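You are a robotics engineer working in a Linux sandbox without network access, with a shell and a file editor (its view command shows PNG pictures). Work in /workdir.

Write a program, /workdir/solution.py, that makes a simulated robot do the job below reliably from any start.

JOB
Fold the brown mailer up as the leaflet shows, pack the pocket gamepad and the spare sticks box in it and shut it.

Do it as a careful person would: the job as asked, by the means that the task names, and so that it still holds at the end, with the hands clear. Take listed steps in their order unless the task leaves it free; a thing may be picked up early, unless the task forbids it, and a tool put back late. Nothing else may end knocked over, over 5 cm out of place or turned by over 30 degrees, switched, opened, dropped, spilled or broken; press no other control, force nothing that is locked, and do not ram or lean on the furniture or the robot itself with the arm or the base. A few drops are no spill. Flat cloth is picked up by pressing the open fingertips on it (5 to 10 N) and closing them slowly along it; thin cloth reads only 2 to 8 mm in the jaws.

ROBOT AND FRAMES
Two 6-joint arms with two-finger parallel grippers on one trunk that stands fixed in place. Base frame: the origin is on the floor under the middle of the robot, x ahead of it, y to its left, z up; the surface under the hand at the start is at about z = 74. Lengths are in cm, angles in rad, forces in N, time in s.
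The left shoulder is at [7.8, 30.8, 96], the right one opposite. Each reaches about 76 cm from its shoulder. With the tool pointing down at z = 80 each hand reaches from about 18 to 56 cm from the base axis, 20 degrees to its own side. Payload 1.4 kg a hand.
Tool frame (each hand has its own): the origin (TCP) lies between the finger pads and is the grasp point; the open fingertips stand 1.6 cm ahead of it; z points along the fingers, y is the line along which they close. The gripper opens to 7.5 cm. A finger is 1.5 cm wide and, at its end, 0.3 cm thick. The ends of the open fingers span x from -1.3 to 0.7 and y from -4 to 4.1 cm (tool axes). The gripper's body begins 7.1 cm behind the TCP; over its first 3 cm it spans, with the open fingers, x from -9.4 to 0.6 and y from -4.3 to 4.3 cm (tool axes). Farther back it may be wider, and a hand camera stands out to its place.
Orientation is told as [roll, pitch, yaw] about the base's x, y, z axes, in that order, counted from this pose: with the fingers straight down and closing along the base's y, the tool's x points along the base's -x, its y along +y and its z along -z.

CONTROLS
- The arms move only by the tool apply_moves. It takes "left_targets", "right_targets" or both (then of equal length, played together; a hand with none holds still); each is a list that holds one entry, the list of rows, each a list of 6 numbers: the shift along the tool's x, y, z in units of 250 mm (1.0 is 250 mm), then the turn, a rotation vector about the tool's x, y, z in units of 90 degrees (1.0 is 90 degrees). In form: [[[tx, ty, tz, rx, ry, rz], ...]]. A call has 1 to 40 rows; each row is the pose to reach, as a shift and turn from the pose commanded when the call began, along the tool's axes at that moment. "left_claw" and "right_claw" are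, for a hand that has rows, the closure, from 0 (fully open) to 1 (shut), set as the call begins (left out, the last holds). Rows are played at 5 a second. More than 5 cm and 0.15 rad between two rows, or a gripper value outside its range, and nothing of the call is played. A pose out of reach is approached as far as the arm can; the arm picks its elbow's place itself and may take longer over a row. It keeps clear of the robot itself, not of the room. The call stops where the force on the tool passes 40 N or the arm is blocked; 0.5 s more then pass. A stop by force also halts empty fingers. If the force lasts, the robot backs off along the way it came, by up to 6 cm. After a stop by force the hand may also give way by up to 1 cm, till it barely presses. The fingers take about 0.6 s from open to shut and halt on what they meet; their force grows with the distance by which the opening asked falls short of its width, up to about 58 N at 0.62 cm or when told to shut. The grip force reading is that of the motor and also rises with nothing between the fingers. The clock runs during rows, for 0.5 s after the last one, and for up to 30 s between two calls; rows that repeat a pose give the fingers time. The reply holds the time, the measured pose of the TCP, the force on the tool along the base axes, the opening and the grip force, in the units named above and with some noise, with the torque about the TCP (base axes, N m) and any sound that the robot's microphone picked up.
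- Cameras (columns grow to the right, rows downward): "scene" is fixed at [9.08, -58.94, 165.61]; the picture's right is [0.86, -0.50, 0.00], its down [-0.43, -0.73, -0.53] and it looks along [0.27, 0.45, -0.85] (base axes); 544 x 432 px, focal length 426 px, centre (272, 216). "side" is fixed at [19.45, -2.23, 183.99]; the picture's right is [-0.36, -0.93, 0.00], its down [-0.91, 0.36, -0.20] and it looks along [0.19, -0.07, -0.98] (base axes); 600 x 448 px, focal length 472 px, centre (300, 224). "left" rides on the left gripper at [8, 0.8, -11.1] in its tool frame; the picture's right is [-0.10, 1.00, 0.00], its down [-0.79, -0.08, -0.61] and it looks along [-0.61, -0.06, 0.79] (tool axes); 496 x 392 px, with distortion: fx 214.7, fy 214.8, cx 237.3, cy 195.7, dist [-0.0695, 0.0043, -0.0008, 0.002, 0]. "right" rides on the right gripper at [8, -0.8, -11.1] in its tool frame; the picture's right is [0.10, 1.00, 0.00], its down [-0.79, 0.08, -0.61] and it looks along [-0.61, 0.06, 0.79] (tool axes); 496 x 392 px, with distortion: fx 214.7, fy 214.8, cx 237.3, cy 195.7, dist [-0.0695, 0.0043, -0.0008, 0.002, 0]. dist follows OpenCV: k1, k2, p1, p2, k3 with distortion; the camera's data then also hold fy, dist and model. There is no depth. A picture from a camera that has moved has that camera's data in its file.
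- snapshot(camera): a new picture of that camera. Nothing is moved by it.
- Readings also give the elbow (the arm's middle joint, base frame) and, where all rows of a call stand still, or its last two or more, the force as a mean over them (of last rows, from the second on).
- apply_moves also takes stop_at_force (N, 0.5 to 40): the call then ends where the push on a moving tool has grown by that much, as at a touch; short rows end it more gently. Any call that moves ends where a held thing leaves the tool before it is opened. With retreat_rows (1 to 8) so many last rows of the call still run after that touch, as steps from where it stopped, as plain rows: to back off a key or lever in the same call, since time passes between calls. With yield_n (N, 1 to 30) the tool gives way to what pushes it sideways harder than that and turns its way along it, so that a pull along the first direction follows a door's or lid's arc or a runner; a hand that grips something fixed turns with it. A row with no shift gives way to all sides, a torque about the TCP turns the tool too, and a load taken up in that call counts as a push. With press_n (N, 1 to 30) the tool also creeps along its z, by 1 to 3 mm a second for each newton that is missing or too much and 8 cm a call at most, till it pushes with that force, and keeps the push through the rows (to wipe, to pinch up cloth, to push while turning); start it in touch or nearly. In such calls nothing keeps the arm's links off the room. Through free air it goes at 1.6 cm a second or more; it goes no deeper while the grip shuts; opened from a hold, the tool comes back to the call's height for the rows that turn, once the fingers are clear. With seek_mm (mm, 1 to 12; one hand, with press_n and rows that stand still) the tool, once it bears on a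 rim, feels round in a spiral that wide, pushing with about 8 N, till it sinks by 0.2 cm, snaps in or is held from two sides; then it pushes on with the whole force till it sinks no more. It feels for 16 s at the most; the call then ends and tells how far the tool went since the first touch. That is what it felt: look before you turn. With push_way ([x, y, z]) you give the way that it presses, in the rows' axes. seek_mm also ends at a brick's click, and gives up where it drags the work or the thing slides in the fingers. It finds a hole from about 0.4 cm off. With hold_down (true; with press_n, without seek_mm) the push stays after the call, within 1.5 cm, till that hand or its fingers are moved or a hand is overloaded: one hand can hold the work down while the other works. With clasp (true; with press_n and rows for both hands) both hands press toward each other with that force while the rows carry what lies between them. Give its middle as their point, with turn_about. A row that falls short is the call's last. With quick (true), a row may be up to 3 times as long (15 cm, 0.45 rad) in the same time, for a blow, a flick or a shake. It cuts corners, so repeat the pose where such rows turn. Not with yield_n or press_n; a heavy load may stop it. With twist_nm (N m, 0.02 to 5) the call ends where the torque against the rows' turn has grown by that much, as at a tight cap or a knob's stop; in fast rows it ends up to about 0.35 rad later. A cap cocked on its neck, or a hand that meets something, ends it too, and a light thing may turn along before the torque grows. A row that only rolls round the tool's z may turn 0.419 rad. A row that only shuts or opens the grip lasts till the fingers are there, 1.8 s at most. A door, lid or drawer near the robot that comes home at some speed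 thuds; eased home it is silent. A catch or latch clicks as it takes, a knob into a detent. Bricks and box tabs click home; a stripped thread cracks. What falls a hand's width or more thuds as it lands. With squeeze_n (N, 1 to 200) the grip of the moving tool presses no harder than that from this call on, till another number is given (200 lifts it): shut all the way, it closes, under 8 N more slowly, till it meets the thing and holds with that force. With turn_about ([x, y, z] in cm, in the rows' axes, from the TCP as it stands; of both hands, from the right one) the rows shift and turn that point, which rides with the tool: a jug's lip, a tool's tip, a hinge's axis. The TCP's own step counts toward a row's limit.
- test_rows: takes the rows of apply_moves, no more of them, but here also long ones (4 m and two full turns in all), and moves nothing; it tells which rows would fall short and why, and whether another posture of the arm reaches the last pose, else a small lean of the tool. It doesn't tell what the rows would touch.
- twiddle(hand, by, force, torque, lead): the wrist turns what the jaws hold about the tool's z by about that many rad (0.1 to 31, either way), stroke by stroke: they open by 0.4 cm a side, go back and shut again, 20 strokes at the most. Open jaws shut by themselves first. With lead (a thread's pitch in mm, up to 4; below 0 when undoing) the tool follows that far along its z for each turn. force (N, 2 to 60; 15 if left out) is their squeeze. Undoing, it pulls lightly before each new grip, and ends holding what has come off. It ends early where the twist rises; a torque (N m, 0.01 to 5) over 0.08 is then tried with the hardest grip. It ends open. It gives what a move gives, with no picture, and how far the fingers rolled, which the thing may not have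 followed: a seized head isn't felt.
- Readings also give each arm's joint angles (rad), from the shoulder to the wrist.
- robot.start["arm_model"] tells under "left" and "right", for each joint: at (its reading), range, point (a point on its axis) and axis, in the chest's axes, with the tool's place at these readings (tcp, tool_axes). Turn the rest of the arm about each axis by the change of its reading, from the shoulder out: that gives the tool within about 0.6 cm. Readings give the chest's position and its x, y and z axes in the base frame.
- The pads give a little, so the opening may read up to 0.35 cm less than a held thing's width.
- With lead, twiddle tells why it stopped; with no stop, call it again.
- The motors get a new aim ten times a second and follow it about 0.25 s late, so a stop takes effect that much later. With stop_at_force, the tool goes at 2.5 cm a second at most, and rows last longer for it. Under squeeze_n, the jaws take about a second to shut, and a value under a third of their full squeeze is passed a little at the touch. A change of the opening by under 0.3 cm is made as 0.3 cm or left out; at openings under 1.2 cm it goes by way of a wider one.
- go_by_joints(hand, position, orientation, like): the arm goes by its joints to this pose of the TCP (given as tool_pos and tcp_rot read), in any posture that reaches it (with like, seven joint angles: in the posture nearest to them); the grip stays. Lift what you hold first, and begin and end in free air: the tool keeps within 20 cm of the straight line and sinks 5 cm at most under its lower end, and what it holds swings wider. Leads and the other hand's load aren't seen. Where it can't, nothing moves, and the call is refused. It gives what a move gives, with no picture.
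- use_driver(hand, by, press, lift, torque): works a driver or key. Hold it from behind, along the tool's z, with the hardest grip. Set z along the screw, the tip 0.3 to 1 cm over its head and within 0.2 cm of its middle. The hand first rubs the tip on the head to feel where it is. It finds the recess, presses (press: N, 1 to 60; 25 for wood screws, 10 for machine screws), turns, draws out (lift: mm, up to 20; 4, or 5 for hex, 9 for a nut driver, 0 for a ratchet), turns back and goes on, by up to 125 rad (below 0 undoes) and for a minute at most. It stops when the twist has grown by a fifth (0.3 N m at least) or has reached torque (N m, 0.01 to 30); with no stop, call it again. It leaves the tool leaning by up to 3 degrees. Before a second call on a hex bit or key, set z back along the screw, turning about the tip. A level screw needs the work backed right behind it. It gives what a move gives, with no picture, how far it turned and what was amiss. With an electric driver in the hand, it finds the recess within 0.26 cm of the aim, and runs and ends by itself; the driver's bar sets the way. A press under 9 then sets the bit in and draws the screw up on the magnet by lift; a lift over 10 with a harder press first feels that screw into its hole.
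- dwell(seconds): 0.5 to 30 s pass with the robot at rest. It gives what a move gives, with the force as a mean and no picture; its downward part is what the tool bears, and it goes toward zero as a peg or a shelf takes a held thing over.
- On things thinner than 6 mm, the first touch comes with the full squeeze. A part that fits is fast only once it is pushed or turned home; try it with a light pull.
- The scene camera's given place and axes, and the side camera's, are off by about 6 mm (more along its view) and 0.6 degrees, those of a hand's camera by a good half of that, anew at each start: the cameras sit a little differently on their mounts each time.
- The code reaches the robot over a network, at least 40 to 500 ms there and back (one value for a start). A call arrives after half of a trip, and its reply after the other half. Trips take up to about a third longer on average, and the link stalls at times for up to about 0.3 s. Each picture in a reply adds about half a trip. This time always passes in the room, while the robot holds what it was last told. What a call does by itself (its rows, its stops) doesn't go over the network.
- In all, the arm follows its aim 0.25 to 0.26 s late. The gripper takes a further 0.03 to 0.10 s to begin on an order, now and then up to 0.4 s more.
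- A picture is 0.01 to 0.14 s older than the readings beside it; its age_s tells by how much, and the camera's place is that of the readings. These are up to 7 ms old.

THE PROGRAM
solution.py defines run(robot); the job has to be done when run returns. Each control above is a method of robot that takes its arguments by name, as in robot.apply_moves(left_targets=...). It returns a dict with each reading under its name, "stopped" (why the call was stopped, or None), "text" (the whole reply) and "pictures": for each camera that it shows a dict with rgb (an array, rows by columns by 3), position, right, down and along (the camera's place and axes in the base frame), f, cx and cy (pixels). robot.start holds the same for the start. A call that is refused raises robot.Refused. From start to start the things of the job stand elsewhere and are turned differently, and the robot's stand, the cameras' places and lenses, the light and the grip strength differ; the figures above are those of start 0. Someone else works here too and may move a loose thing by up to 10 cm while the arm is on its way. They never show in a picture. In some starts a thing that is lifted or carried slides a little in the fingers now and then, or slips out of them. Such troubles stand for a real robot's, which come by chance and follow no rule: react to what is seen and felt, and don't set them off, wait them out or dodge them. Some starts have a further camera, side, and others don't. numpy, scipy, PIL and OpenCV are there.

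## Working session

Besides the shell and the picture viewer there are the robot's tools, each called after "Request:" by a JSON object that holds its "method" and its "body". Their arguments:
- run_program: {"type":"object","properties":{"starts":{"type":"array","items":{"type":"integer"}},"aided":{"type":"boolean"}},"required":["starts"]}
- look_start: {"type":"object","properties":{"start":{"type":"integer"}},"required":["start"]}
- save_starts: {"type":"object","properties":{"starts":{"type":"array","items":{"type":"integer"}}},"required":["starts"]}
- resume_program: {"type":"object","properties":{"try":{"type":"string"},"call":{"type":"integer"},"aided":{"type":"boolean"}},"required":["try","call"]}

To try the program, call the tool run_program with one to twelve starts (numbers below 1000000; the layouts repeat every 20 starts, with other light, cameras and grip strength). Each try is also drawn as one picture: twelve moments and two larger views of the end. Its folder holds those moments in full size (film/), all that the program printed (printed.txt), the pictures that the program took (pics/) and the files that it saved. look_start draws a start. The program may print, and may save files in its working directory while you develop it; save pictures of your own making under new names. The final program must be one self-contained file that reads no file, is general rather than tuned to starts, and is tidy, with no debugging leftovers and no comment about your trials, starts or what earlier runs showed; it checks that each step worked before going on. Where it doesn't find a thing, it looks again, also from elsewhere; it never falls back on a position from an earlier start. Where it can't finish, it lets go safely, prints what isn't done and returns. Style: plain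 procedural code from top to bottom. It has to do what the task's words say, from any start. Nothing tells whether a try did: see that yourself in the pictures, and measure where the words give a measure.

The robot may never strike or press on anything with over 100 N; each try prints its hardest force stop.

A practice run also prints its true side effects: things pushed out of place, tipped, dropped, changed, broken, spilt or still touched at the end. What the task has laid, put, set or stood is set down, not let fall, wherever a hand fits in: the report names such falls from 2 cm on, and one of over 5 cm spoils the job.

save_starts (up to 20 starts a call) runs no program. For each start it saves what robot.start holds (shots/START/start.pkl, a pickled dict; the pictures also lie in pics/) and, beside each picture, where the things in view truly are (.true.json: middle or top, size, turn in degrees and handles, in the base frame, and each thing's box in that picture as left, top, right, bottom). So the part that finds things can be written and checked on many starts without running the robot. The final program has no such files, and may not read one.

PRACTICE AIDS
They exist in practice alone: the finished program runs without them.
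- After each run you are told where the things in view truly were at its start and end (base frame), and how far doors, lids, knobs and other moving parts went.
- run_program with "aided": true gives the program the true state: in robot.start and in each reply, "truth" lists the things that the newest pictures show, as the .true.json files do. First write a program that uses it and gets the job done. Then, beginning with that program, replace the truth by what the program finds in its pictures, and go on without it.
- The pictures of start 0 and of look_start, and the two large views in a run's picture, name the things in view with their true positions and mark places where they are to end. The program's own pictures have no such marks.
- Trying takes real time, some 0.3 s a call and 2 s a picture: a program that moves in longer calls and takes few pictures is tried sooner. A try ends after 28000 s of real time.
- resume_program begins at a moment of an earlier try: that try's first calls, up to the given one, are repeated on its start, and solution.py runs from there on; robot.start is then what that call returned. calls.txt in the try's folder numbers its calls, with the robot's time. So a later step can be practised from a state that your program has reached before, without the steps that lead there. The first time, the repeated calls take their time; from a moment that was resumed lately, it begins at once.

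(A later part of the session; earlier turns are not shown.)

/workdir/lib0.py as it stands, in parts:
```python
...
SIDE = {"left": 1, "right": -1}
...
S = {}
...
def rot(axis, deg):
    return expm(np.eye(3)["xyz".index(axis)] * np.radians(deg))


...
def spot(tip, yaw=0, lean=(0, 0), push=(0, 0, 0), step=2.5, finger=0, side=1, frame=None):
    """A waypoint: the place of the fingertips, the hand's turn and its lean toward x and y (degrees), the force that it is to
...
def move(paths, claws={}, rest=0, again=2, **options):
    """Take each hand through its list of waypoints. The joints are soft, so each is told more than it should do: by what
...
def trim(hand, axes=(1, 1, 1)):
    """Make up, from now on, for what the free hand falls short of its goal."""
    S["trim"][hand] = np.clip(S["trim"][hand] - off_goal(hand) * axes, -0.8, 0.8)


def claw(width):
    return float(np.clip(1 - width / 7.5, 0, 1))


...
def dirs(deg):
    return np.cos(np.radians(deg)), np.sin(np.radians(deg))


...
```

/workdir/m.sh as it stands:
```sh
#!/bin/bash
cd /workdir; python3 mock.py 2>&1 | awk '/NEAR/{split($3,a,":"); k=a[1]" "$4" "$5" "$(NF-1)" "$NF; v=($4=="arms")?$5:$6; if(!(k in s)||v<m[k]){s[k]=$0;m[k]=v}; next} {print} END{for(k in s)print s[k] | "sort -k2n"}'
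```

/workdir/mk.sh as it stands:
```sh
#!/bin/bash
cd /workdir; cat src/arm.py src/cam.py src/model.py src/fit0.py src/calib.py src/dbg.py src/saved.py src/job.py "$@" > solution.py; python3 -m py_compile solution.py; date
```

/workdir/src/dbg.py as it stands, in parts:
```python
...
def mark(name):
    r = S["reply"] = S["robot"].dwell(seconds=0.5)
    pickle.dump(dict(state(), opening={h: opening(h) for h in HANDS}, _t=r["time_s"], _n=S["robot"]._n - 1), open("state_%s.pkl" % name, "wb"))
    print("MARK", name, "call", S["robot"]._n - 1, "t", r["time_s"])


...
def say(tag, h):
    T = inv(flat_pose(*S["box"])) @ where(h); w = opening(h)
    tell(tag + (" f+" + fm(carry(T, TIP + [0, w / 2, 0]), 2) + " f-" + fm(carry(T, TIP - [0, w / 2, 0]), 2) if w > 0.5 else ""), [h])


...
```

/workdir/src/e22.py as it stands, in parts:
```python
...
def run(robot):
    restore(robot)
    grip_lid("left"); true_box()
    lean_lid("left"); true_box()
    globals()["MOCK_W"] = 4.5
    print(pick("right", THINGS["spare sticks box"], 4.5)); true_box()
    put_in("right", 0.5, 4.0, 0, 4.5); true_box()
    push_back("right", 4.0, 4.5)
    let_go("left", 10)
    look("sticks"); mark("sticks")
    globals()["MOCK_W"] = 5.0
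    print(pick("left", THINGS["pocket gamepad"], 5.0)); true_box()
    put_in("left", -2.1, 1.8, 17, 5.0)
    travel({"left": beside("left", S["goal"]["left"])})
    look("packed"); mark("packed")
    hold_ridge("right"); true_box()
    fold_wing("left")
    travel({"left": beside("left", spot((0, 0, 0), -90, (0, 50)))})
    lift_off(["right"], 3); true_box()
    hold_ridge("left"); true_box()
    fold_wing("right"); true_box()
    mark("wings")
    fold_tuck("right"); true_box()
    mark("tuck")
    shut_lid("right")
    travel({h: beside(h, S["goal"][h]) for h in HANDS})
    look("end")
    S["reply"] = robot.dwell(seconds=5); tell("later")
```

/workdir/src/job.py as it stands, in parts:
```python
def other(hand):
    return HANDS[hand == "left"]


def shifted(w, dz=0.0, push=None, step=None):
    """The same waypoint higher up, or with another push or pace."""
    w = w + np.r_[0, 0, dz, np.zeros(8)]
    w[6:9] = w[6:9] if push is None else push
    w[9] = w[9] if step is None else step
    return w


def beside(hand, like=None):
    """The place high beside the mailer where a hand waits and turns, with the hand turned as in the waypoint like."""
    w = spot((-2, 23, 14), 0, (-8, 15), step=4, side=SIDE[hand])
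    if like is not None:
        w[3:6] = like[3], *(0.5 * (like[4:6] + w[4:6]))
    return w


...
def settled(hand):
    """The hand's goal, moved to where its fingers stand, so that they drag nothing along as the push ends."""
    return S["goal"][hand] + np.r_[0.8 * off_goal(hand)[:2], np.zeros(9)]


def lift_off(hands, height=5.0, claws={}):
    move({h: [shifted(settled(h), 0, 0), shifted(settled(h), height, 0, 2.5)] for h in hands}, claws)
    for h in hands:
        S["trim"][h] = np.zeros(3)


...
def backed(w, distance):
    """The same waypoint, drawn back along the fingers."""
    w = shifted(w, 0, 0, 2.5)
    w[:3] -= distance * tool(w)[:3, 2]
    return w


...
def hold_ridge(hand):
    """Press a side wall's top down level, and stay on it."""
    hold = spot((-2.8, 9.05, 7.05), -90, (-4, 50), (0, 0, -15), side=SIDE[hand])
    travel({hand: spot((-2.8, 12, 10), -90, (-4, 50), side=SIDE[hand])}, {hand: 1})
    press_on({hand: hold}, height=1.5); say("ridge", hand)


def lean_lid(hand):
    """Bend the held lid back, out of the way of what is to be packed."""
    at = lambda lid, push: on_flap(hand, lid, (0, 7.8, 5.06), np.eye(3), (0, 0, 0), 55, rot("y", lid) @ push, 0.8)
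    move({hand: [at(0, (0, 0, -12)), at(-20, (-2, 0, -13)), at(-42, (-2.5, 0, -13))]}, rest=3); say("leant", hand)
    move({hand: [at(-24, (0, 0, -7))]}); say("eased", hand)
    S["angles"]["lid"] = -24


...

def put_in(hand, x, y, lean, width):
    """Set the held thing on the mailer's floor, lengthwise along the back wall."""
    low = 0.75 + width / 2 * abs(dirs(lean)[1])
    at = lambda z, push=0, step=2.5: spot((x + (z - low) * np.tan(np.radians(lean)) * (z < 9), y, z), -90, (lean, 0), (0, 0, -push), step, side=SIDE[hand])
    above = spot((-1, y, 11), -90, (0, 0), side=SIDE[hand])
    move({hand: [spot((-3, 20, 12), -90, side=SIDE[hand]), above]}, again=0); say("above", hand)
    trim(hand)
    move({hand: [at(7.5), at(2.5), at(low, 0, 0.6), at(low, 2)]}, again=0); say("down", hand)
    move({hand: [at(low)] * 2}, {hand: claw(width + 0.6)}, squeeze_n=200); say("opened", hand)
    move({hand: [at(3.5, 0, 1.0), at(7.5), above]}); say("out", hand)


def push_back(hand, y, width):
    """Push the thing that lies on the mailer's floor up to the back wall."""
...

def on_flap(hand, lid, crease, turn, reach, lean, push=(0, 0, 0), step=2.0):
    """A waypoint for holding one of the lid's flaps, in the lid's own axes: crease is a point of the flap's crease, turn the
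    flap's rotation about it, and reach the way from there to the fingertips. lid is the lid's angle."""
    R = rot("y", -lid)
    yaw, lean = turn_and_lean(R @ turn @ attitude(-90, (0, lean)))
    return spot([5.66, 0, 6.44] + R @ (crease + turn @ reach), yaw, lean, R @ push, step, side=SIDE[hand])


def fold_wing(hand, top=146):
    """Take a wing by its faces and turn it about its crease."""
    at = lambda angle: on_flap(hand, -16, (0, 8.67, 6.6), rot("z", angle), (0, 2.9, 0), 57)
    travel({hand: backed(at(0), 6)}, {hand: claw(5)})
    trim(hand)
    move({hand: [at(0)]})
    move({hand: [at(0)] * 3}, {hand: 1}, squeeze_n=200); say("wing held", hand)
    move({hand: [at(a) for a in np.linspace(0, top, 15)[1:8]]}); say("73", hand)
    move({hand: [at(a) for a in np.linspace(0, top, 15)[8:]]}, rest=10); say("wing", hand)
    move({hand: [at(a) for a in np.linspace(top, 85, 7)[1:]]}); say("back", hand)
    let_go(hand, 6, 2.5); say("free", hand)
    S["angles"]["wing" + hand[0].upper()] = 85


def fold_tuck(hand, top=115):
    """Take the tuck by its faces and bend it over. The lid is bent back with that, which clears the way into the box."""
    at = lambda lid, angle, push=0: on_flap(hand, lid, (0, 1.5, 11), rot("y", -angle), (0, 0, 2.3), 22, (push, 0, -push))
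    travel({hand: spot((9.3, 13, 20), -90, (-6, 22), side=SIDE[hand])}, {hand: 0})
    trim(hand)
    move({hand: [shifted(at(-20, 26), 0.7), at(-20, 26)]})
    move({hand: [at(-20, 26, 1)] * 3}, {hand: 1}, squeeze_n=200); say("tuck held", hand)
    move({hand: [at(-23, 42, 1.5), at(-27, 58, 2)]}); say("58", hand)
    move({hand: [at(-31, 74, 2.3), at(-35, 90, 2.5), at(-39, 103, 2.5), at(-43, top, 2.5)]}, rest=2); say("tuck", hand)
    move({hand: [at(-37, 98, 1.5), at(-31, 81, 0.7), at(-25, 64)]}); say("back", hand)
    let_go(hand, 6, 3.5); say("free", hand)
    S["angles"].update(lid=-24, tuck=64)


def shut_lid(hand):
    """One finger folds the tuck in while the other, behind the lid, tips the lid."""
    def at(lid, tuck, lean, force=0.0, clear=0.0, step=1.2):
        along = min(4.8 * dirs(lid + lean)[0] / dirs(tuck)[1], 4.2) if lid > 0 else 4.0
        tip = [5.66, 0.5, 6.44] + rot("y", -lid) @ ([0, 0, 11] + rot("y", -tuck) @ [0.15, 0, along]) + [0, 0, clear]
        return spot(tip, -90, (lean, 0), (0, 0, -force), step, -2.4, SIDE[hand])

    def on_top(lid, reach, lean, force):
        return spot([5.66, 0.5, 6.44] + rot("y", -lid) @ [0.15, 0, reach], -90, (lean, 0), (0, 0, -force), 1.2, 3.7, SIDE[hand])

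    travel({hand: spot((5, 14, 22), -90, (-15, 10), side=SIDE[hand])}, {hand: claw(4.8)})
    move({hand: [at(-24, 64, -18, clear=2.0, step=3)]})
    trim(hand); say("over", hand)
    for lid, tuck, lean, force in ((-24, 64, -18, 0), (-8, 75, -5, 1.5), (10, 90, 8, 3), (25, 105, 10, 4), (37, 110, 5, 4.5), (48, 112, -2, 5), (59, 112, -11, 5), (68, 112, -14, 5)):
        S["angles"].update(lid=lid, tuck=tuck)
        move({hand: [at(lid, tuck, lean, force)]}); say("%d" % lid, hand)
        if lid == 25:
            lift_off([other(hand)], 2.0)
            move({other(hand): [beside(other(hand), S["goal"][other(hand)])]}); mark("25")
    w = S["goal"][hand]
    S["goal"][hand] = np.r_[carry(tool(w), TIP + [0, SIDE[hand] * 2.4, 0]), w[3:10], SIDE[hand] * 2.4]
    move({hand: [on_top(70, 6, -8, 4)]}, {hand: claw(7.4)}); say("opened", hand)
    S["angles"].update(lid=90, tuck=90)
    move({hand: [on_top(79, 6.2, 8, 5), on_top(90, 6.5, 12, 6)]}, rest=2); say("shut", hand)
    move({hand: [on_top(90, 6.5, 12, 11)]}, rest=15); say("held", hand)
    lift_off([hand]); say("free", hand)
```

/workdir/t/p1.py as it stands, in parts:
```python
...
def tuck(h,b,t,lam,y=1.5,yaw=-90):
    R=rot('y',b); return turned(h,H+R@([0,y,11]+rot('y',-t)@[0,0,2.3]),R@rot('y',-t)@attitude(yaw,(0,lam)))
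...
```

```bash
cd /workdir && python3 - <<'E'
s=open('src/job.py').read()
s=s.replace('''    move({hand: [at(0, (0, 0, -12)), at(-20, (-2, 0, -13)), at(-42, (-2.5, 0, -13))]}, rest=3); say("leant", hand)
    move({hand: [at(-24, (0, 0, -7))]}); say("eased", hand)
    S["angles"]["lid"] = -24''','''    move({hand: [at(0, (0, 0, -11)), at(-24, (-2, 0, -12))]}, rest=2); say("leant", hand)
    move({hand: [at(-14, (0, 0, -7))]}); say("eased", hand)
    S["angles"]["lid"] = -12''')
s=s.replace('''on_flap(hand, -16, (0, 8.67, 6.6), rot("z", angle), (0, 2.9, 0), 57)''','''on_flap(hand, -10, (0, 8.67, 6.6), rot("z", angle), (0, 2.9, 0), 55)''')
s=s.replace("def fold_wing(hand, top=146)","def fold_wing(hand, top=144)")
s=s.replace("spot((9.3, 13, 20), -90, (-6, 22)","spot((7.6, 13, 20.3), -90, (-4, 22)").replace("shifted(at(-20, 26), 0.7), at(-20, 26)","shifted(at(-11, 15), 0.7), at(-11, 15)").replace("[at(-20, 26, 1)] * 3","[at(-11, 15, 0.5)] * 3")
s=s.replace("[at(-23, 42, 1.5), at(-27, 58, 2)]","[at(-16, 29, 1.3), at(-21, 43, 2), at(-26, 58, 2.3)]")
s=s.replace("[5.66, 0.5, 6.44]","[5.66, 2, 6.44]")
s=s.replace('''        if lid == 25:
            lift_off([other(hand)], 2.0)
            move({other(hand): [beside(other(hand), S["goal"][other(hand)])]}); mark("25")''','''        if lid == 10:
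            leave_ridge(other(hand)); mark("10")''')
s=s.replace('''def lean_lid(''','''def leave_ridge(hand):
    w = shifted(settled(hand), 0, 0)
    move({hand: [w, backed(shifted(w, 0.7), 6), beside(hand, w)]})
    S["trim"][hand] = np.zeros(3)


def lean_lid(''')
s=s.replace("-90, (-4, 50), (0, 0, -15)","-90, (-4, 54), (0, 0, -15)").replace("(-2.8, 12, 10), -90, (-4, 50)","(-2.8, 12, 10), -90, (-4, 54)")
a=s.index('def put_in('); b=s.index('def on_flap(')
s=s[:a]+'''def put_in(hand, x, y, lean, width, back=0.0):
    """Set the held thing on the mailer's floor, lengthwise along the back wall. It is taken back by so much on the way down."""
    low = 0.75 + width / 2 * abs(dirs(lean)[1])
    at = lambda x, z, push=0, step=2.5: spot((x, y, z), -90, (lean, 0), (0, 0, -push), step, side=SIDE[hand])
    move({hand: [spot((-3, 20, 12), -90, (lean / 2, 0), side=SIDE[hand]), at(x - 1.5, 10)]}, again=0); say("above", hand)
    trim(hand)
    move({hand: [at(x - 0.5, 7.5), at(x, low + 2.7, 0, 1.5)]}, again=0); say("in", hand)
    trim(hand, (1, 1, 0))
    x += back
    move({hand: [at(x, low + 2.6, 0, 0.6), at(x, low, 0, 0.8), at(x, low, 2)]}, again=0); say("down", hand)
    move({hand: [at(x, low)] * 2}, {hand: claw(width + 0.6)}, squeeze_n=200); say("opened", hand)
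    move({hand: [at(x - 0.5, low + 2.8, 0, 1.0), at(x - 1.5, 9)]}); say("out", hand)


def push_forward(hand, y):
    """Push the sticks box toward the front wall, as far as leaves room for the tuck."""
    at = lambda x, z, lean, step=2.5: spot((x, y, z), -90, (lean, 0), step=step, side=SIDE[hand])
    move({hand: [at(2.4, 8.5, -17)]}, {hand: 1}, rest=1)
    move({hand: [at(4.3, 3, -17), at(4.5, 1.1, -17, 1.0), at(1.5, 1.1, -11, 1.0)]}); say("1.5", hand)
    trim(hand)
    move({hand: [at(0.35, 1.1, -8, 0.4)]}); say("pushed", hand)
    move({hand: [at(1.2, 1.3, -10), at(0, 10, -10), beside(hand, at(0, 0, -10))]})
    S["trim"][hand] = np.zeros(3)


'''+s[b:]
open('src/job.py','w').write(s)
s=open('src/e22.py').read()
s=s.replace('put_in("right", 0.5, 4.0, 0, 4.5)','put_in("right", 0.9, 4.0, -12, 4.5)').replace('push_back("right", 4.0, 4.5)','push_forward("right", 4.0)')
s=s.replace('put_in("left", -2.1, 1.8, 17, 5.0)','put_in("left", 2.0, 1.8, -17, 5.0, 0.9)').replace('lift_off(["right"], 3)','leave_ridge("right")')
open('src/e22.py','w').write(s)
E
./mk.sh src/e22.py && ./m.sh
```

```text
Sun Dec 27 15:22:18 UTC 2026
mock ok: time 191 calls 97
  NEAR 5 grip_lid:826<run:1028 left card 0.1 f1+1 wingL
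  NEAR 7 lean_lid:908<run:1029 left card 0.1 f1-1 wingL
  NEAR 9 travel:612<pick:917 left card 0.1 f1-1 wingL
  NEAR 10 pick:918<run:1031 left card 0.1 f1-1 wingL
  NEAR 14 put_in:931<run:1032 left card 0.1 f1-1 wingL
  NEAR 19 push_forward:944<run:1033 left card 0.1 f1-1 wingL
  NEAR 20 push_forward:945<run:1033 cmd arms 1.5 f2-1 j6
  NEAR 20 push_forward:945<run:1033 right card 0.4 plate lid
  NEAR 21 push_forward:947<run:1033 cmd arms 1.9 plate j6
  NEAR 23 let_go:644<run:1034 left card 0.1 f1-1 wingL
  NEAR 37 put_in:937<run:1038 left card 0.2 f1+1 lid
  NEAR 38 put_in:938<run:1038 left card 0.3 f1+1 back
  NEAR 49 fold_wing:967<run:1042 left card 0.1 f1+1 wingL
  NEAR 62 fold_wing:967<run:1046 right card 0.1 f1-1 wingR
  NEAR 63 fold_wing:968<run:1046 arms 1.5 f2-1 camr
  NEAR 74 let_go:645<fold_tuck:984 right card 0.1 f1-1 tuck
```

```bash
cd /workdir && sed -i 's/\[at(2.4, 8.5, -17)\]/[at(1.8, 8.5, -21)]/; s/at(4.3, 3, -17), at(4.5, 1.1, -17, 1.0), at(1.5, 1.1, -11, 1.0)/at(4.2, 3, -21), at(4.5, 1.1, -21, 1.0), at(1.7, 1.1, -12, 1.0)/' src/job.py && ./mk.sh src/e22.py && ./m.sh | grep -v "wing[LR]$"
```

```text
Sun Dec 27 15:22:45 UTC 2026
mock ok: time 191 calls 97
  NEAR 37 put_in:937<run:1038 left card 0.2 f1+1 lid
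  NEAR 38 put_in:938<run:1038 left card 0.3 f1+1 back
  NEAR 63 fold_wing:968<run:1046 arms 1.5 f2-1 camr
  NEAR 74 let_go:645<fold_tuck:984 right card 0.1 f1-1 tuck
```

Request:
{"method": "resume_program", "body": {"try": "053_start12", "call": 228, "aided": true}}

```text
start 12: the program ran to its end; ended at 643 s after 94 calls; force stops 2, the hardest at 44 N; side effects: pk spares was dropped, not set down; spare sticks box was let fall 7 cm into its place; picture: runs/054_start12/film.png
truly, at the start (base frame, cm): brown mailer middle [32.8, -0.5, 74.1], turned -87.0 degrees; pocket gamepad middle [43.8, 21.8, 74.8], turned -158.0 degrees; brown mailer inside top [33.2, -0.5, 74.3], turned -87.0 degrees; spare sticks box middle [45.4, -32.0, 75.0], turned -119.0 degrees; brown mailer right wall top middle [33.5, -17.0, 74.1], turned to 0.0 degrees (shut 90.0, open 0.0); brown mailer right inner wall middle [33.6, -20.4, 74.1], turned to 0.0 degrees (shut 90.0, open 0.0); brown mailer left wall top middle [32.0, 15.9, 74.1], turned to 0.0 degrees (shut 90.0, open 0.0); brown mailer right outer wall middle [33.3, -13.5, 74.1], turned to -0.0 degrees (shut 90.0, open 0.0); brown mailer left inner wall middle [31.9, 19.4, 74.1], turned to 0.0 degrees (shut 90.0, open 0.0); brown mailer left outer wall middle [32.2, 12.5, 74.1], turned to -0.0 degrees (shut 90.0, open 0.0); brown mailer left back ear middle [40.9, 11.8, 74.1], turned to 0.0 degrees (shut 90.0, open 0.0); brown mailer right back ear middle [41.9, -12.1, 74.1], turned to 0.0 degrees (shut 90.0, open 0.0); brown mailer right front ear middle [24.6, -12.9, 74.1], turned to -0.0 degrees (shut 90.0, open 0.0); brown mailer left front ear middle [23.6, 11.1, 74.1], turned to -0.0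 degrees (shut 90.0, open 0.0); brown mailer left lid wing middle [49.8, 11.3, 74.1], turned to 0.0 degrees (shut 90.0, open 0.0); brown mailer right lid wing middle [50.7, -10.8, 74.1], turned to 0.0 degrees (shut 90.0, open 0.0)
truly, at the end (base frame, cm): brown mailer middle [36.3, 1.3, 74.1], turned -91.0 degrees; pocket gamepad middle [38.7, 3.4, 75.1], turned 90.0 degrees; brown mailer inside top [36.7, 1.3, 74.3], turned -91.0 degrees; spare sticks box middle [31.7, -16.1, 75.0], turned -77.0 degrees; brown mailer right lid wing middle [39.4, -8.1, 86.0], turned to 73.4 degrees (shut 90.0, open 0.0); brown mailer left lid wing middle [39.8, 10.6, 86.0], turned to 74.0 degrees (shut 90.0, open 0.0); brown mailer right wall top middle [36.1, -8.2, 80.4], turned to 93.6 degrees (shut 90.0, open 0.0); brown mailer left wall top middle [36.5, 10.8, 80.4], turned to 94.0 degrees (shut 90.0, open 0.0); brown mailer right outer wall middle [36.1, -8.6, 77.3], turned to 89.6 degrees (shut 90.0, open 0.0); brown mailer right back ear middle [39.2, -8.3, 77.1], turned to 89.5 degrees (shut 90.0, open 0.0); brown mailer right inner wall middle [36.1, -7.8, 77.3], turned to 85.8 degrees (shut 90.0, open 0.0); brown mailer left outer wall middle [36.5, 11.1, 77.3], turned to 89.6 degrees (shut 90.0, open 0.0); brown mailer left inner wall middle [36.5, 10.4, 77.3], turned to 85.4 degrees (shut 90.0, open 0.0); brown mailer right front ear middle [32.9, -8.2, 77.1], turned to 89.5 degrees (shut 90.0, open 0.0); brown mailer left back ear middle [39.6, 10.7, 77.1], turned to 89.5 degrees (shut 90.0, open 0.0); brown mailer left front ear middle [33.4, 10.9, 77.1], turned to 89.5 degrees (shut 90.0, open 0.0)
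truly, parts that move: brown mailer right wall top turns from 90 (shut) to 0 (open) degrees: 0 at the start, 0 to 98.3 on the way, 93.6 at the end; brown mailer right inner wall turns from 90 (shut) to 0 (open) degrees: 0 at the start, 0 to 106.2 on the way, 85.8 at the end; brown mailer left wall top turns from 90 (shut) to 0 (open) degrees: 0 at the start, -0.5 to 98.2 on the way, 94 at the end; brown mailer right outer wall turns from 90 (shut) to 0 (open) degrees: -0 at the start, -0 to 90.5 on the way, 89.6 at the end; brown mailer left inner wall turns from 90 (shut) to 0 (open) degrees: 0 at the start, 0 to 111.7 on the way, 85.4 at the end; brown mailer left outer wall turns from 90 (shut) to 0 (open) degrees: -0 at the start, -0 to 90.5 on the way, 89.6 at the end; brown mailer left back ear turns from 90 (shut) to 0 (open) degrees: 0 at the start, 0 to 91.1 on the way, 89.5 at the end; brown mailer right back ear turns from 90 (shut) to 0 (open) degrees: 0 at the start, 0 to 91.4 on the way, 89.5 at the end
620 (39.3,1.0,1.0,0.0) back=91 backR=90 front=90 frontR=90 innerR=86 lid=21 outerR=90 topL=94 topR=94 tuck=123 wingL=74 wingR=74 | r(-2.1,-1.2,12.6) off(1.0,0.8,0.4) F(2,-0,6) w4.82 g1
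48 f+(-1.64,-0.97,10.87) f-(3.10,-1.04,11.56) t=622 (39.2,1.0,1.0,0.0) back=91 backR=90 front=90 frontR=90 innerR=86 lid=21 outerR=90 topL=94 topR=94 tuck=132 wingL=74 wingR=74 | r(-1.6,-1.0,10.9) off(2.2,1.1,0.4) F(4,1,4) w4.79 g2
59 f+(-1.64,-0.67,9.74) f-(2.93,-0.81,11.24) t=623 (38.9,1.1,1.0,0.0) back=91 backR=90 front=90 frontR=90 innerR=86 lid=21 outerR=90 topL=94 topR=94 tuck=129 wingL=74 wingR=74 | r(-1.6,-0.7,9.7) off(2.8,1.4,1.0) F(4,1,5) w4.82 g3
   MOVED (-0.3,0.2,-1.0) shut_lid:1003
68 f+(-1.60,-0.49,8.99) f-(2.87,-0.69,10.78) t=624 (38.6,1.3,0.0,0.0) back=91 backR=90 front=90 frontR=90 innerR=86 lid=20 outerR=90 topL=94 topR=94 tuck=125 wingL=74 wingR=73 | r(-1.6,-0.5,9.0) off(3.0,1.6,1.5) F(3,-1,6) w4.82 g3
   MOVED (-1.7,0.1,0.0) shut_lid:1008
opened f+(-5.20,-0.28,7.93) f-(2.04,-0.43,9.58) t=625 (36.9,1.4,0.0,0.0) back=91 backR=90 front=90 frontR=90 innerR=86 lid=14 outerR=90 topL=94 topR=94 tuck=86 wingL=74 wingR=73 | r(2.0,-0.4,9.6) off(1.9,1.6,0.9) F(0,-1,6) w7.42 g1
shut f+(-4.48,-0.60,9.92) f-(2.94,-0.53,9.61) t=627 (36.9,1.4,0.0,0.0) back=91 backR=90 front=90 frontR=90 innerR=86 outerR=90 topL=94 topR=94 tuck=88 wingL=74 wingR=73 | r(2.9,-0.5,9.6) off(3.7,1.6,3.0) F(-3,-4,14) w7.42 g0
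held f+(-4.43,-0.53,9.84) f-(2.99,-0.46,9.56) t=632 (36.9,1.4,0.0,0.0) back=91 backR=90 front=90 frontR=90 innerR=86 outerR=90 topL=94 topR=94 tuck=87 wingL=74 wingR=73 | r(3.0,-0.5,9.6) off(3.8,1.7,3.0) F(-1,-4,23) w7.42 g0
   MOVED (-0.6,-0.1,-1.0) lift_off:629<shut_lid:1012
free f+(-4.93,-0.58,12.54) f-(2.46,-0.56,11.88) t=634 (36.3,1.3,-1.0,0.0) back=91 backR=90 front=90 frontR=90 innerR=86 outerR=90 topL=94 topR=94 tuck=74 wingL=74 wingR=73 | r(2.4,-0.6,11.9) off(0.2,0.2,0.3) F(7,6,-0) w7.42 g0
end t=637 (36.3,1.3,-1.0,0.0) backL=90 backR=90 frontL=90 frontR=90 innerL=85 innerR=86 outerL=90 outerR=90 topL=94 topR=94 wingL=74 wingR=73 | l(-1.7,21.9,13.8) off(-0.5,-0.2,-0.2) F(-2,0,-1) r(-1.3,-21.7,12.0) off(0.5,1.2,-2.0) F(3,1,-1) w7.42 g0
    pocket gamepad (2.4,2.1,1.1) 91.0 0
    spare sticks box (-4.3,-17.5,1.0) -76.0 0
later t=643 (36.3,1.3,-1.0,0.0) backL=90 backR=90 frontL=90 frontR=90 innerL=85 innerR=86 outerL=90 outerR=90 topL=94 topR=94 wingL=74 wingR=73 | l(0.2,21.4,13.8) off(-0.5,-0.2,-0.2) F(-3,0,-0) r(2.8,-22.2,11.9) off(0.4,1.1,-2.1) F(2,1,0) w7.42 g0
```

```bash
cd /workdir; cat > pr.sh <<'E'
#!/bin/bash
# compact print of a run: pr.sh RUN [start]
cat runs/$(printf %03d $1)_start${2:-12}/printed.txt | sed -E 's/ (back|front|outer)[LR]=(89|90)//g; s/ (top|inner)[LR]=(8[5-9]|9[0-5])//g; s/ (back|front)=(89|90|91)//g' | cut -c1-200
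E
chmod +x pr.sh; ./pr.sh 54 | head -96
```

```text
   MOVED (0.4,0.0,0.0) grip_lid:826
gripped t=443 (36.4,-1.7,7.0,0.0) | l(5.7,8.0,11.4) off(0.2,0.2,-0.1) F(3,-0,0) w0.23 g59
held t=444 (36.4,-1.7,7.0,0.0) | l(5.7,7.8,11.5) off(0.2,0.0,-0.0) F(3,2,11) w0.23 g59
   MOVED (-2.8,0.0,1.0) lean_lid:908
leant t=447 (33.6,-1.7,8.0,41.0) lid=14 | l(7.4,8.3,9.2) off(-0.4,0.5,-1.9) F(2,-0,7) w0.23 g59
   MOVED (-2.0,0.0,-1.0) lean_lid:909
eased t=448 (31.6,-1.7,7.0,33.0) lid=12 | l(4.9,8.5,10.0) off(-2.0,0.4,-1.3) F(5,0,3) w0.23 g59
around f+(6.83,-29.43,0.47) f-(12.89,-33.83,0.46) t=455 (31.6,-1.7,7.0,33.0) lid=12 | r(9.9,-31.6,0.5) off(-0.2,0.1,0.0) F(0,-1,0) w7.49 g0
taken f+(8.07,-30.33,0.23) f-(11.65,-32.93,0.22) t=459 (31.6,-1.7,7.0,33.0) lid=12 | r(9.9,-31.6,0.2) off(-0.2,0.1,-0.2) F(-1,-0,2) w4.42 g12
lifted f+(8.43,-29.99,11.94) f-(12.02,-32.56,11.95) t=461 (31.6,-1.7,7.0,33.0) lid=12 | r(10.2,-31.3,11.9) off(0.2,0.5,-0.1) F(-2,-0,-2) w4.42 g12
True
   MOVED (-0.1,1.3,-3.0) put_in:931
above f+(-5.34,-11.92,10.87) f-(-0.96,-11.86,11.42) t=465 (31.5,-0.4,4.0,30.0) backR=91 lid=10 wingL=7 | r(-3.2,-11.9,11.1) off(-1.6,-8.1,1.1) F(-4,-16,4) w4.42 g12
in f+(-4.23,-11.53,7.62) f-(0.21,-11.54,8.07) t=467 (31.6,-0.1,3.0,29.0) backR=91 lid=10 wingL=8 | r(-2.0,-11.5,7.8) off(-2.0,-7.8,3.9) F(-9,-10,29) w4.46 g13
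move cut short: stopped in row 5 (right hand): the force on the tool passed its limit at 42 N (the readings are from after the stop); the commanded pose is now the measured one
   MOVED (0.5,-0.7,4.0) put_in:936
down f+(-4.60,-12.12,8.02) f-(-0.21,-12.12,8.50) t=469 (32.1,-0.8,7.0,22.0) lid=2 wingL=3 | r(-2.4,-12.1,8.3) off(0.0,0.0,0.0) F(-0,1,0) w4.42 g12
   MOVED (1.6,0.4,0.0) put_in:937
opened f+(-4.85,-11.29,5.00) f-(0.19,-11.30,5.66) t=471 (33.7,-0.4,7.0,0.0) backR=91 lid=-19 wingL=3 | r(-2.3,-11.3,5.3) off(-2.3,-7.6,4.1) F(-9,-9,30) w5.08 g0
   MOVED (-1.2,0.9,-3.0) put_in:938
out f+(-4.30,-8.50,7.43) f-(0.74,-8.68,8.33) t=472 (32.5,0.5,4.0,20.0) backR=91 frontR=91 lid=3 wingL=7 | r(-1.8,-8.6,7.9) off(-0.6,-4.7,-1.1) F(3,-5,-2) w5.12 g0
   MOVED (2.6,0.3,2.0) push_forward:944
move cut short: stopped in row 5 (right hand): the force on the tool passed its limit at 44 N (the readings are from after the stop); the commanded pose is now the measured one
   MOVED (2.2,-0.1,3.0) push_forward:945
1.5 t=476 (37.3,0.7,9.0,7.0) lid=-6 wingL=2 | r(-1.6,-12.7,6.8) off(0.0,0.0,0.0) F(-1,-0,-1)
   MOVED (2.0,0.3,0.0) push_forward:947
pushed t=482 (39.3,1.0,9.0,0.0) lid=-11 | r(-0.3,-4.8,1.3) off(-0.5,-0.8,0.2) F(-8,-8,7)
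   MOVED (-0.6,-0.2,2.0) push_forward:948
   MOVED (0.4,0.2,-3.0) let_go:645
sticks t=490 (39.1,1.0,8.0,0.0) lid=-5 | l(12.3,16.4,17.0) off(-0.3,-0.2,-0.2) F(-1,-1,-1) w7.49 g0 r(-0.4,-22.0,12.0) off(1.1,1.0,-2.0) F(2,0,1)
    pocket gamepad (10.5,19.9,0.8) -165.0 0
    spare sticks box (-9.7,-15.9,1.0) -85.0 0
MARK sticks call 26 t 491.3
around f+(9.21,23.71,0.36) f-(11.13,16.47,0.27) t=500 (39.1,1.0,8.0,0.0) | l(10.2,20.1,0.3) off(-0.3,0.1,-0.1) F(-5,0,1) w7.49 g0
taken f+(9.55,22.67,0.14) f-(10.83,17.86,0.07) t=503 (39.1,1.0,8.0,0.0) | l(10.2,20.3,0.1) off(-0.3,0.3,-0.3) F(-2,-0,2) w4.98 g10
lifted f+(10.16,22.57,11.62) f-(11.45,17.77,11.55) t=506 (39.1,1.0,8.0,0.0) | l(10.8,20.2,11.6) off(0.3,0.3,-0.4) F(0,0,-3) w4.98 g9
True
above f+(2.40,1.81,10.36) f-(-2.40,1.82,9.03) t=511 (39.1,1.0,8.0,0.0) lid=-5 | l(0.0,1.8,9.7) off(-0.5,-0.1,-0.3) F(-4,6,-2) w4.98 g10
in f+(4.13,1.91,4.90) f-(-0.67,1.91,3.58) t=513 (39.1,1.0,8.0,0.0) lid=-5 | l(1.7,1.9,4.2) off(-0.3,0.1,0.1) F(1,0,1) w4.98 g10
   MOVED (0.6,0.0,0.0) put_in:936
down f+(4.87,1.97,1.66) f-(0.05,1.98,0.42) t=515 (39.7,1.0,8.0,0.0) lid=-5 | l(2.5,2.0,1.0) off(-0.5,0.1,-0.4) F(1,-1,3) w4.98 g10
opened f+(5.67,1.79,2.19) f-(0.29,1.79,0.70) t=516 (40.0,0.9,8.0,0.0) lid=-6 | l(3.0,1.8,1.4) off(0.1,-0.0,-0.0) F(-1,1,-3) w5.58 g0
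out f+(4.50,1.50,9.81) f-(-0.88,1.51,8.31) t=518 (40.1,0.9,8.0,0.0) lid=-6 | l(1.8,1.5,9.1) off(0.4,-0.2,0.1) F(1,-1,-2) w5.58 g0
packed t=522 (40.1,0.9,8.0,0.0) | l(-1.3,22.2,14.4) off(0.6,-0.1,0.4) F(0,-2,1) w5.58 g0 r(-8.9,-21.5,11.9) off(0.8,0.9,-2.1) F(2,1,0)
    pocket gamepad (2.4,2.4,1.1) 90.0 0
    spare sticks box (-10.7,-15.7,1.0) -85.0 0
MARK packed call 40 t 523.2
ridge t=529 (40.1,0.9,8.0,0.0) lid=-5 | r(-2.4,-7.6,6.8) off(0.2,1.5,-0.2) F(-2,-1,19)
wing held t=534 (40.1,0.9,8.0,0.0) | l(6.7,11.8,12.9) off(-0.2,0.2,-0.1) F(1,2,2) w0.20 g59
73 t=538 (40.1,0.9,8.0,0.0) lid=-9 wingL=72 | l(3.7,9.6,13.4) off(-0.4,-0.1,0.0) F(-5,3,1) w0.20 g59
wing t=544 (40.1,0.9,8.0,0.0) lid=-9 wingL=133 | l(4.4,6.5,13.4) off(-0.7,0.0,0.1) F(-2,-1,-0) w0.23 g59
back t=547 (40.1,0.9,8.0,0.0) lid=-9 wingL=85 | l(3.6,9.0,13.5) off(-0.4,0.1,0.1) F(1,-3,1) w0.20 g59
free f+(-0.35,10.61,17.73) f-(-0.56,8.10,17.76) t=550 (40.1,0.9,8.0,0.0) lid=-5 wingL=75 | l(-0.5,9.4,17.7) off(0.1,-0.1,0.1) F(0,0,-2) w2.51 g0
ridge t=563 (40.1,0.9,8.0,0.0) lid=-5 wingL=75 | l(-3.0,8.8,7.0) off(-0.2,-0.3,-0.0) F(1,1,20)
wing held t=568 (40.3,0.9,9.0,0.0) lid=-8 wingL=75 | r(7.0,-11.2,13.5) off(0.1,0.4,0.5) F(-1,-2,2) w0.20 g55
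73 t=572 (40.3,0.9,9.0,0.0) lid=-10 wingL=75 wingR=71 | r(4.8,-9.5,13.9) off(0.7,0.1,0.4) F(2,1,-2) w0.20 g57
   MOVED (-0.9,-0.5,-5.0) fold_wing:968
wing t=578 (39.4,0.4,4.0,0.0) lid=-14 wingL=75 wingR=135 | r(4.3,-7.8,13.6) off(-0.6,-1.6,0.4) F(-2,-4,-2) w0.23 g56
back t=581 (39.6,0.5,4.0,0.0) lid=-10 wingL=75 wingR=81 | r(3.8,-10.0,13.8) off(-0.1,-1.1,0.4) F(0,2,5) w0.20 g56
free f+(-0.32,-8.82,17.93) f-(-0.08,-11.31,17.65) t=584 (39.6,0.5,4.0,0.0) lid=-4 wingL=75 wingR=75 | r(-0.2,-10.1,17.8) off(0.2,0.2,0.1) F(2,2,-0) w2.51 g0
MARK wings call 65 t 585.2
tuck held t=594 (39.7,0.5,5.0,0.0) back=88 lid=-9 tuck=15 wingL=75 wingR=75 | r(7.5,-1.8,20.0) off(-0.1,-0.3,0.5) F(-2,-1,3) w0.23 g59
58 t=596 (39.7,0.5,5.0,0.0) back=85 lid=-18 tuck=55 wingL=75 wingR=75 | r(8.7,-1.6,19.1) off(-0.6,-0.1,0.9) F(3,-1,5) w0.23 g59
   MOVED (-0.4,0.4,-3.0) fold_tuck:982
tuck t=599 (39.3,0.9,2.0,0.0) back=85 lid=-45 tuck=121 wingL=74 wingR=75 | r(10.9,-1.7,14.7) off(-0.0,-0.2,-0.5) F(-1,-5,4) w0.20 g59
back t=601 (39.3,0.9,2.0,0.0) back=88 lid=-27 tuck=68 wingL=74 wingR=75 | r(8.5,-2.1,18.3) off(-0.4,-0.6,0.1) F(-6,-1,-0) w0.20 g59
free f+(3.77,-4.47,22.47) f-(6.39,-4.71,24.78) t=604 (39.3,0.9,2.0,0.0) lid=-21 tuck=61 wingL=74 wingR=75 | r(5.1,-4.6,23.6) off(0.1,-0.4,1.1) F(3,2,0) w3.50 g0
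MARK tuck call 74 t 605.0
over f+(8.47,-1.49,21.59) f-(12.87,-1.63,23.49) t=608 (39.3,0.9,2.0,0.0) lid=-21 tuck=61 wingL=74 wingR=75 | r(8.5,-1.5,21.6) off(0.8,0.5,-0.1) F(-7,-7,-4) w4.79 g0
-24 f+(7.68,-1.83,19.89) f-(12.16,-1.99,21.58) t=610 (39.3,0.9,2.0,0.0) lid=-21 tuck=61 wingL=74 wingR=75 | r(7.7,-1.8,19.9) off(-0.0,0.2,0.2) F(-6,-6,-2) w4.79 g0
-8 f+(3.75,-1.73,18.73) f-(8.43,-1.80,19.75) t=612 (39.3,0.9,2.0,0.0) lid=-9 tuck=78 wingL=74 wingR=75 | r(3.7,-1.7,18.7) off(0.2,0.3,-0.3) F(2,1,0) w4.79 g0
10 f+(-0.31,-1.75,16.16) f-(4.51,-1.73,16.33) t=613 (39.3,0.9,2.0,0.0) lid=11 tuck=98 wingL=74 wingR=75 | r(-0.3,-1.7,16.2) off(0.1,0.3,-0.5) F(-2,-3,1) w4.82 g0
MARK 10 call 81 t 617.4
25 f+(-2.29,-1.36,13.38) f-(2.52,-1.32,13.09) t=619 (39.3,0.9,2.0,0.0) lid=21 tuck=114 wingL=74 wingR=74 | r(-2.3,-1.4,13.4) off(-0.1,0.6,-0.5) F(5,2,6) w4.82 g1
37 f+(-2.11,-1.23,12.56) f-(2.71,-1.22,12.49) t=620 (39.3,1.0,1.0,0.0) lid=21 tuck=123 wingL=74 wingR=74 | r(-2.1,-1.2,12.6) off(1.0,0.8,0.4) F(2,-0,6) w4.82 g1
48 f+(-1.64,-0.97,10.87) f-(3.10,-1.04,11.56) t=622 (39.2,1.0,1.0,0.0) lid=21 tuck=132 wingL=74 wingR=74 | r(-1.6,-1.0,10.9) off(2.2,1.1,0.4) F(4,1,4) w4.79 g2
59 f+(-1.64,-0.67,9.74) f-(2.93,-0.81,11.24) t=623 (38.9,1.1,1.0,0.0) lid=21 tuck=129 wingL=74 wingR=74 | r(-1.6,-0.7,9.7) off(2.8,1.4,1.0) F(4,1,5) w4.82 g3
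   MOVED (-0.3,0.2,-1.0) shut_lid:1003
68 f+(-1.60,-0.49,8.99) f-(2.87,-0.69,10.78) t=624 (38.6,1.3,0.0,0.0) lid=20 tuck=125 wingL=74 wingR=73 | r(-1.6,-0.5,9.0) off(3.0,1.6,1.5) F(3,-1,6) w4.82 g3
   MOVED (-1.7,0.1,0.0) shut_lid:1008
opened f+(-5.20,-0.28,7.93) f-(2.04,-0.43,9.58) t=625 (36.9,1.4,0.0,0.0) lid=14 tuck=86 wingL=74 wingR=73 | r(2.0,-0.4,9.6) off(1.9,1.6,0.9) F(0,-1,6) w7.42 g1
shut f+(-4.48,-0.60,9.92) f-(2.94,-0.53,9.61) t=627 (36.9,1.4,0.0,0.0) tuck=88 wingL=74 wingR=73 | r(2.9,-0.5,9.6) off(3.7,1.6,3.0) F(-3,-4,14) w7.42 g0
held f+(-4.43,-0.53,9.84) f-(2.99,-0.46,9.56) t=632 (36.9,1.4,0.0,0.0) tuck=87 wingL=74 wingR=73 | r(3.0,-0.5,9.6) off(3.8,1.7,3.0) F(-1,-4,23) w7.42 g0
   MOVED (-0.6,-0.1,-1.0) lift_off:629<shut_lid:1012
free f+(-4.93,-0.58,12.54) f-(2.46,-0.56,11.88) t=634 (36.3,1.3,-1.0,0.0) tuck=74 wingL=74 wingR=73 | r(2.4,-0.6,11.9) off(0.2,0.2,0.3) F(7,6,-0) w7.42 g0
end t=637 (36.3,1.3,-1.0,0.0) wingL=74 wingR=73 | l(-1.7,21.9,13.8) off(-0.5,-0.2,-0.2) F(-2,0,-1) r(-1.3,-21.7,12.0) off(0.5,1.2,-2.0) F(3,1,-1) w7.42 g0
    pocket gamepad (2.4,2.1,1.1) 91.0 0
    spare sticks box (-4.3,-17.5,1.0) -76.0 0
later t=643 (36.3,1.3,-1.0,0.0) wingL=74 wingR=73 | l(0.2,21.4,13.8) off(-0.5,-0.2,-0.2) F(-3,0,-0) r(2.8,-22.2,11.9) off(0.4,1.1,-2.1) F(2,1,0) w7.42 g0
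```

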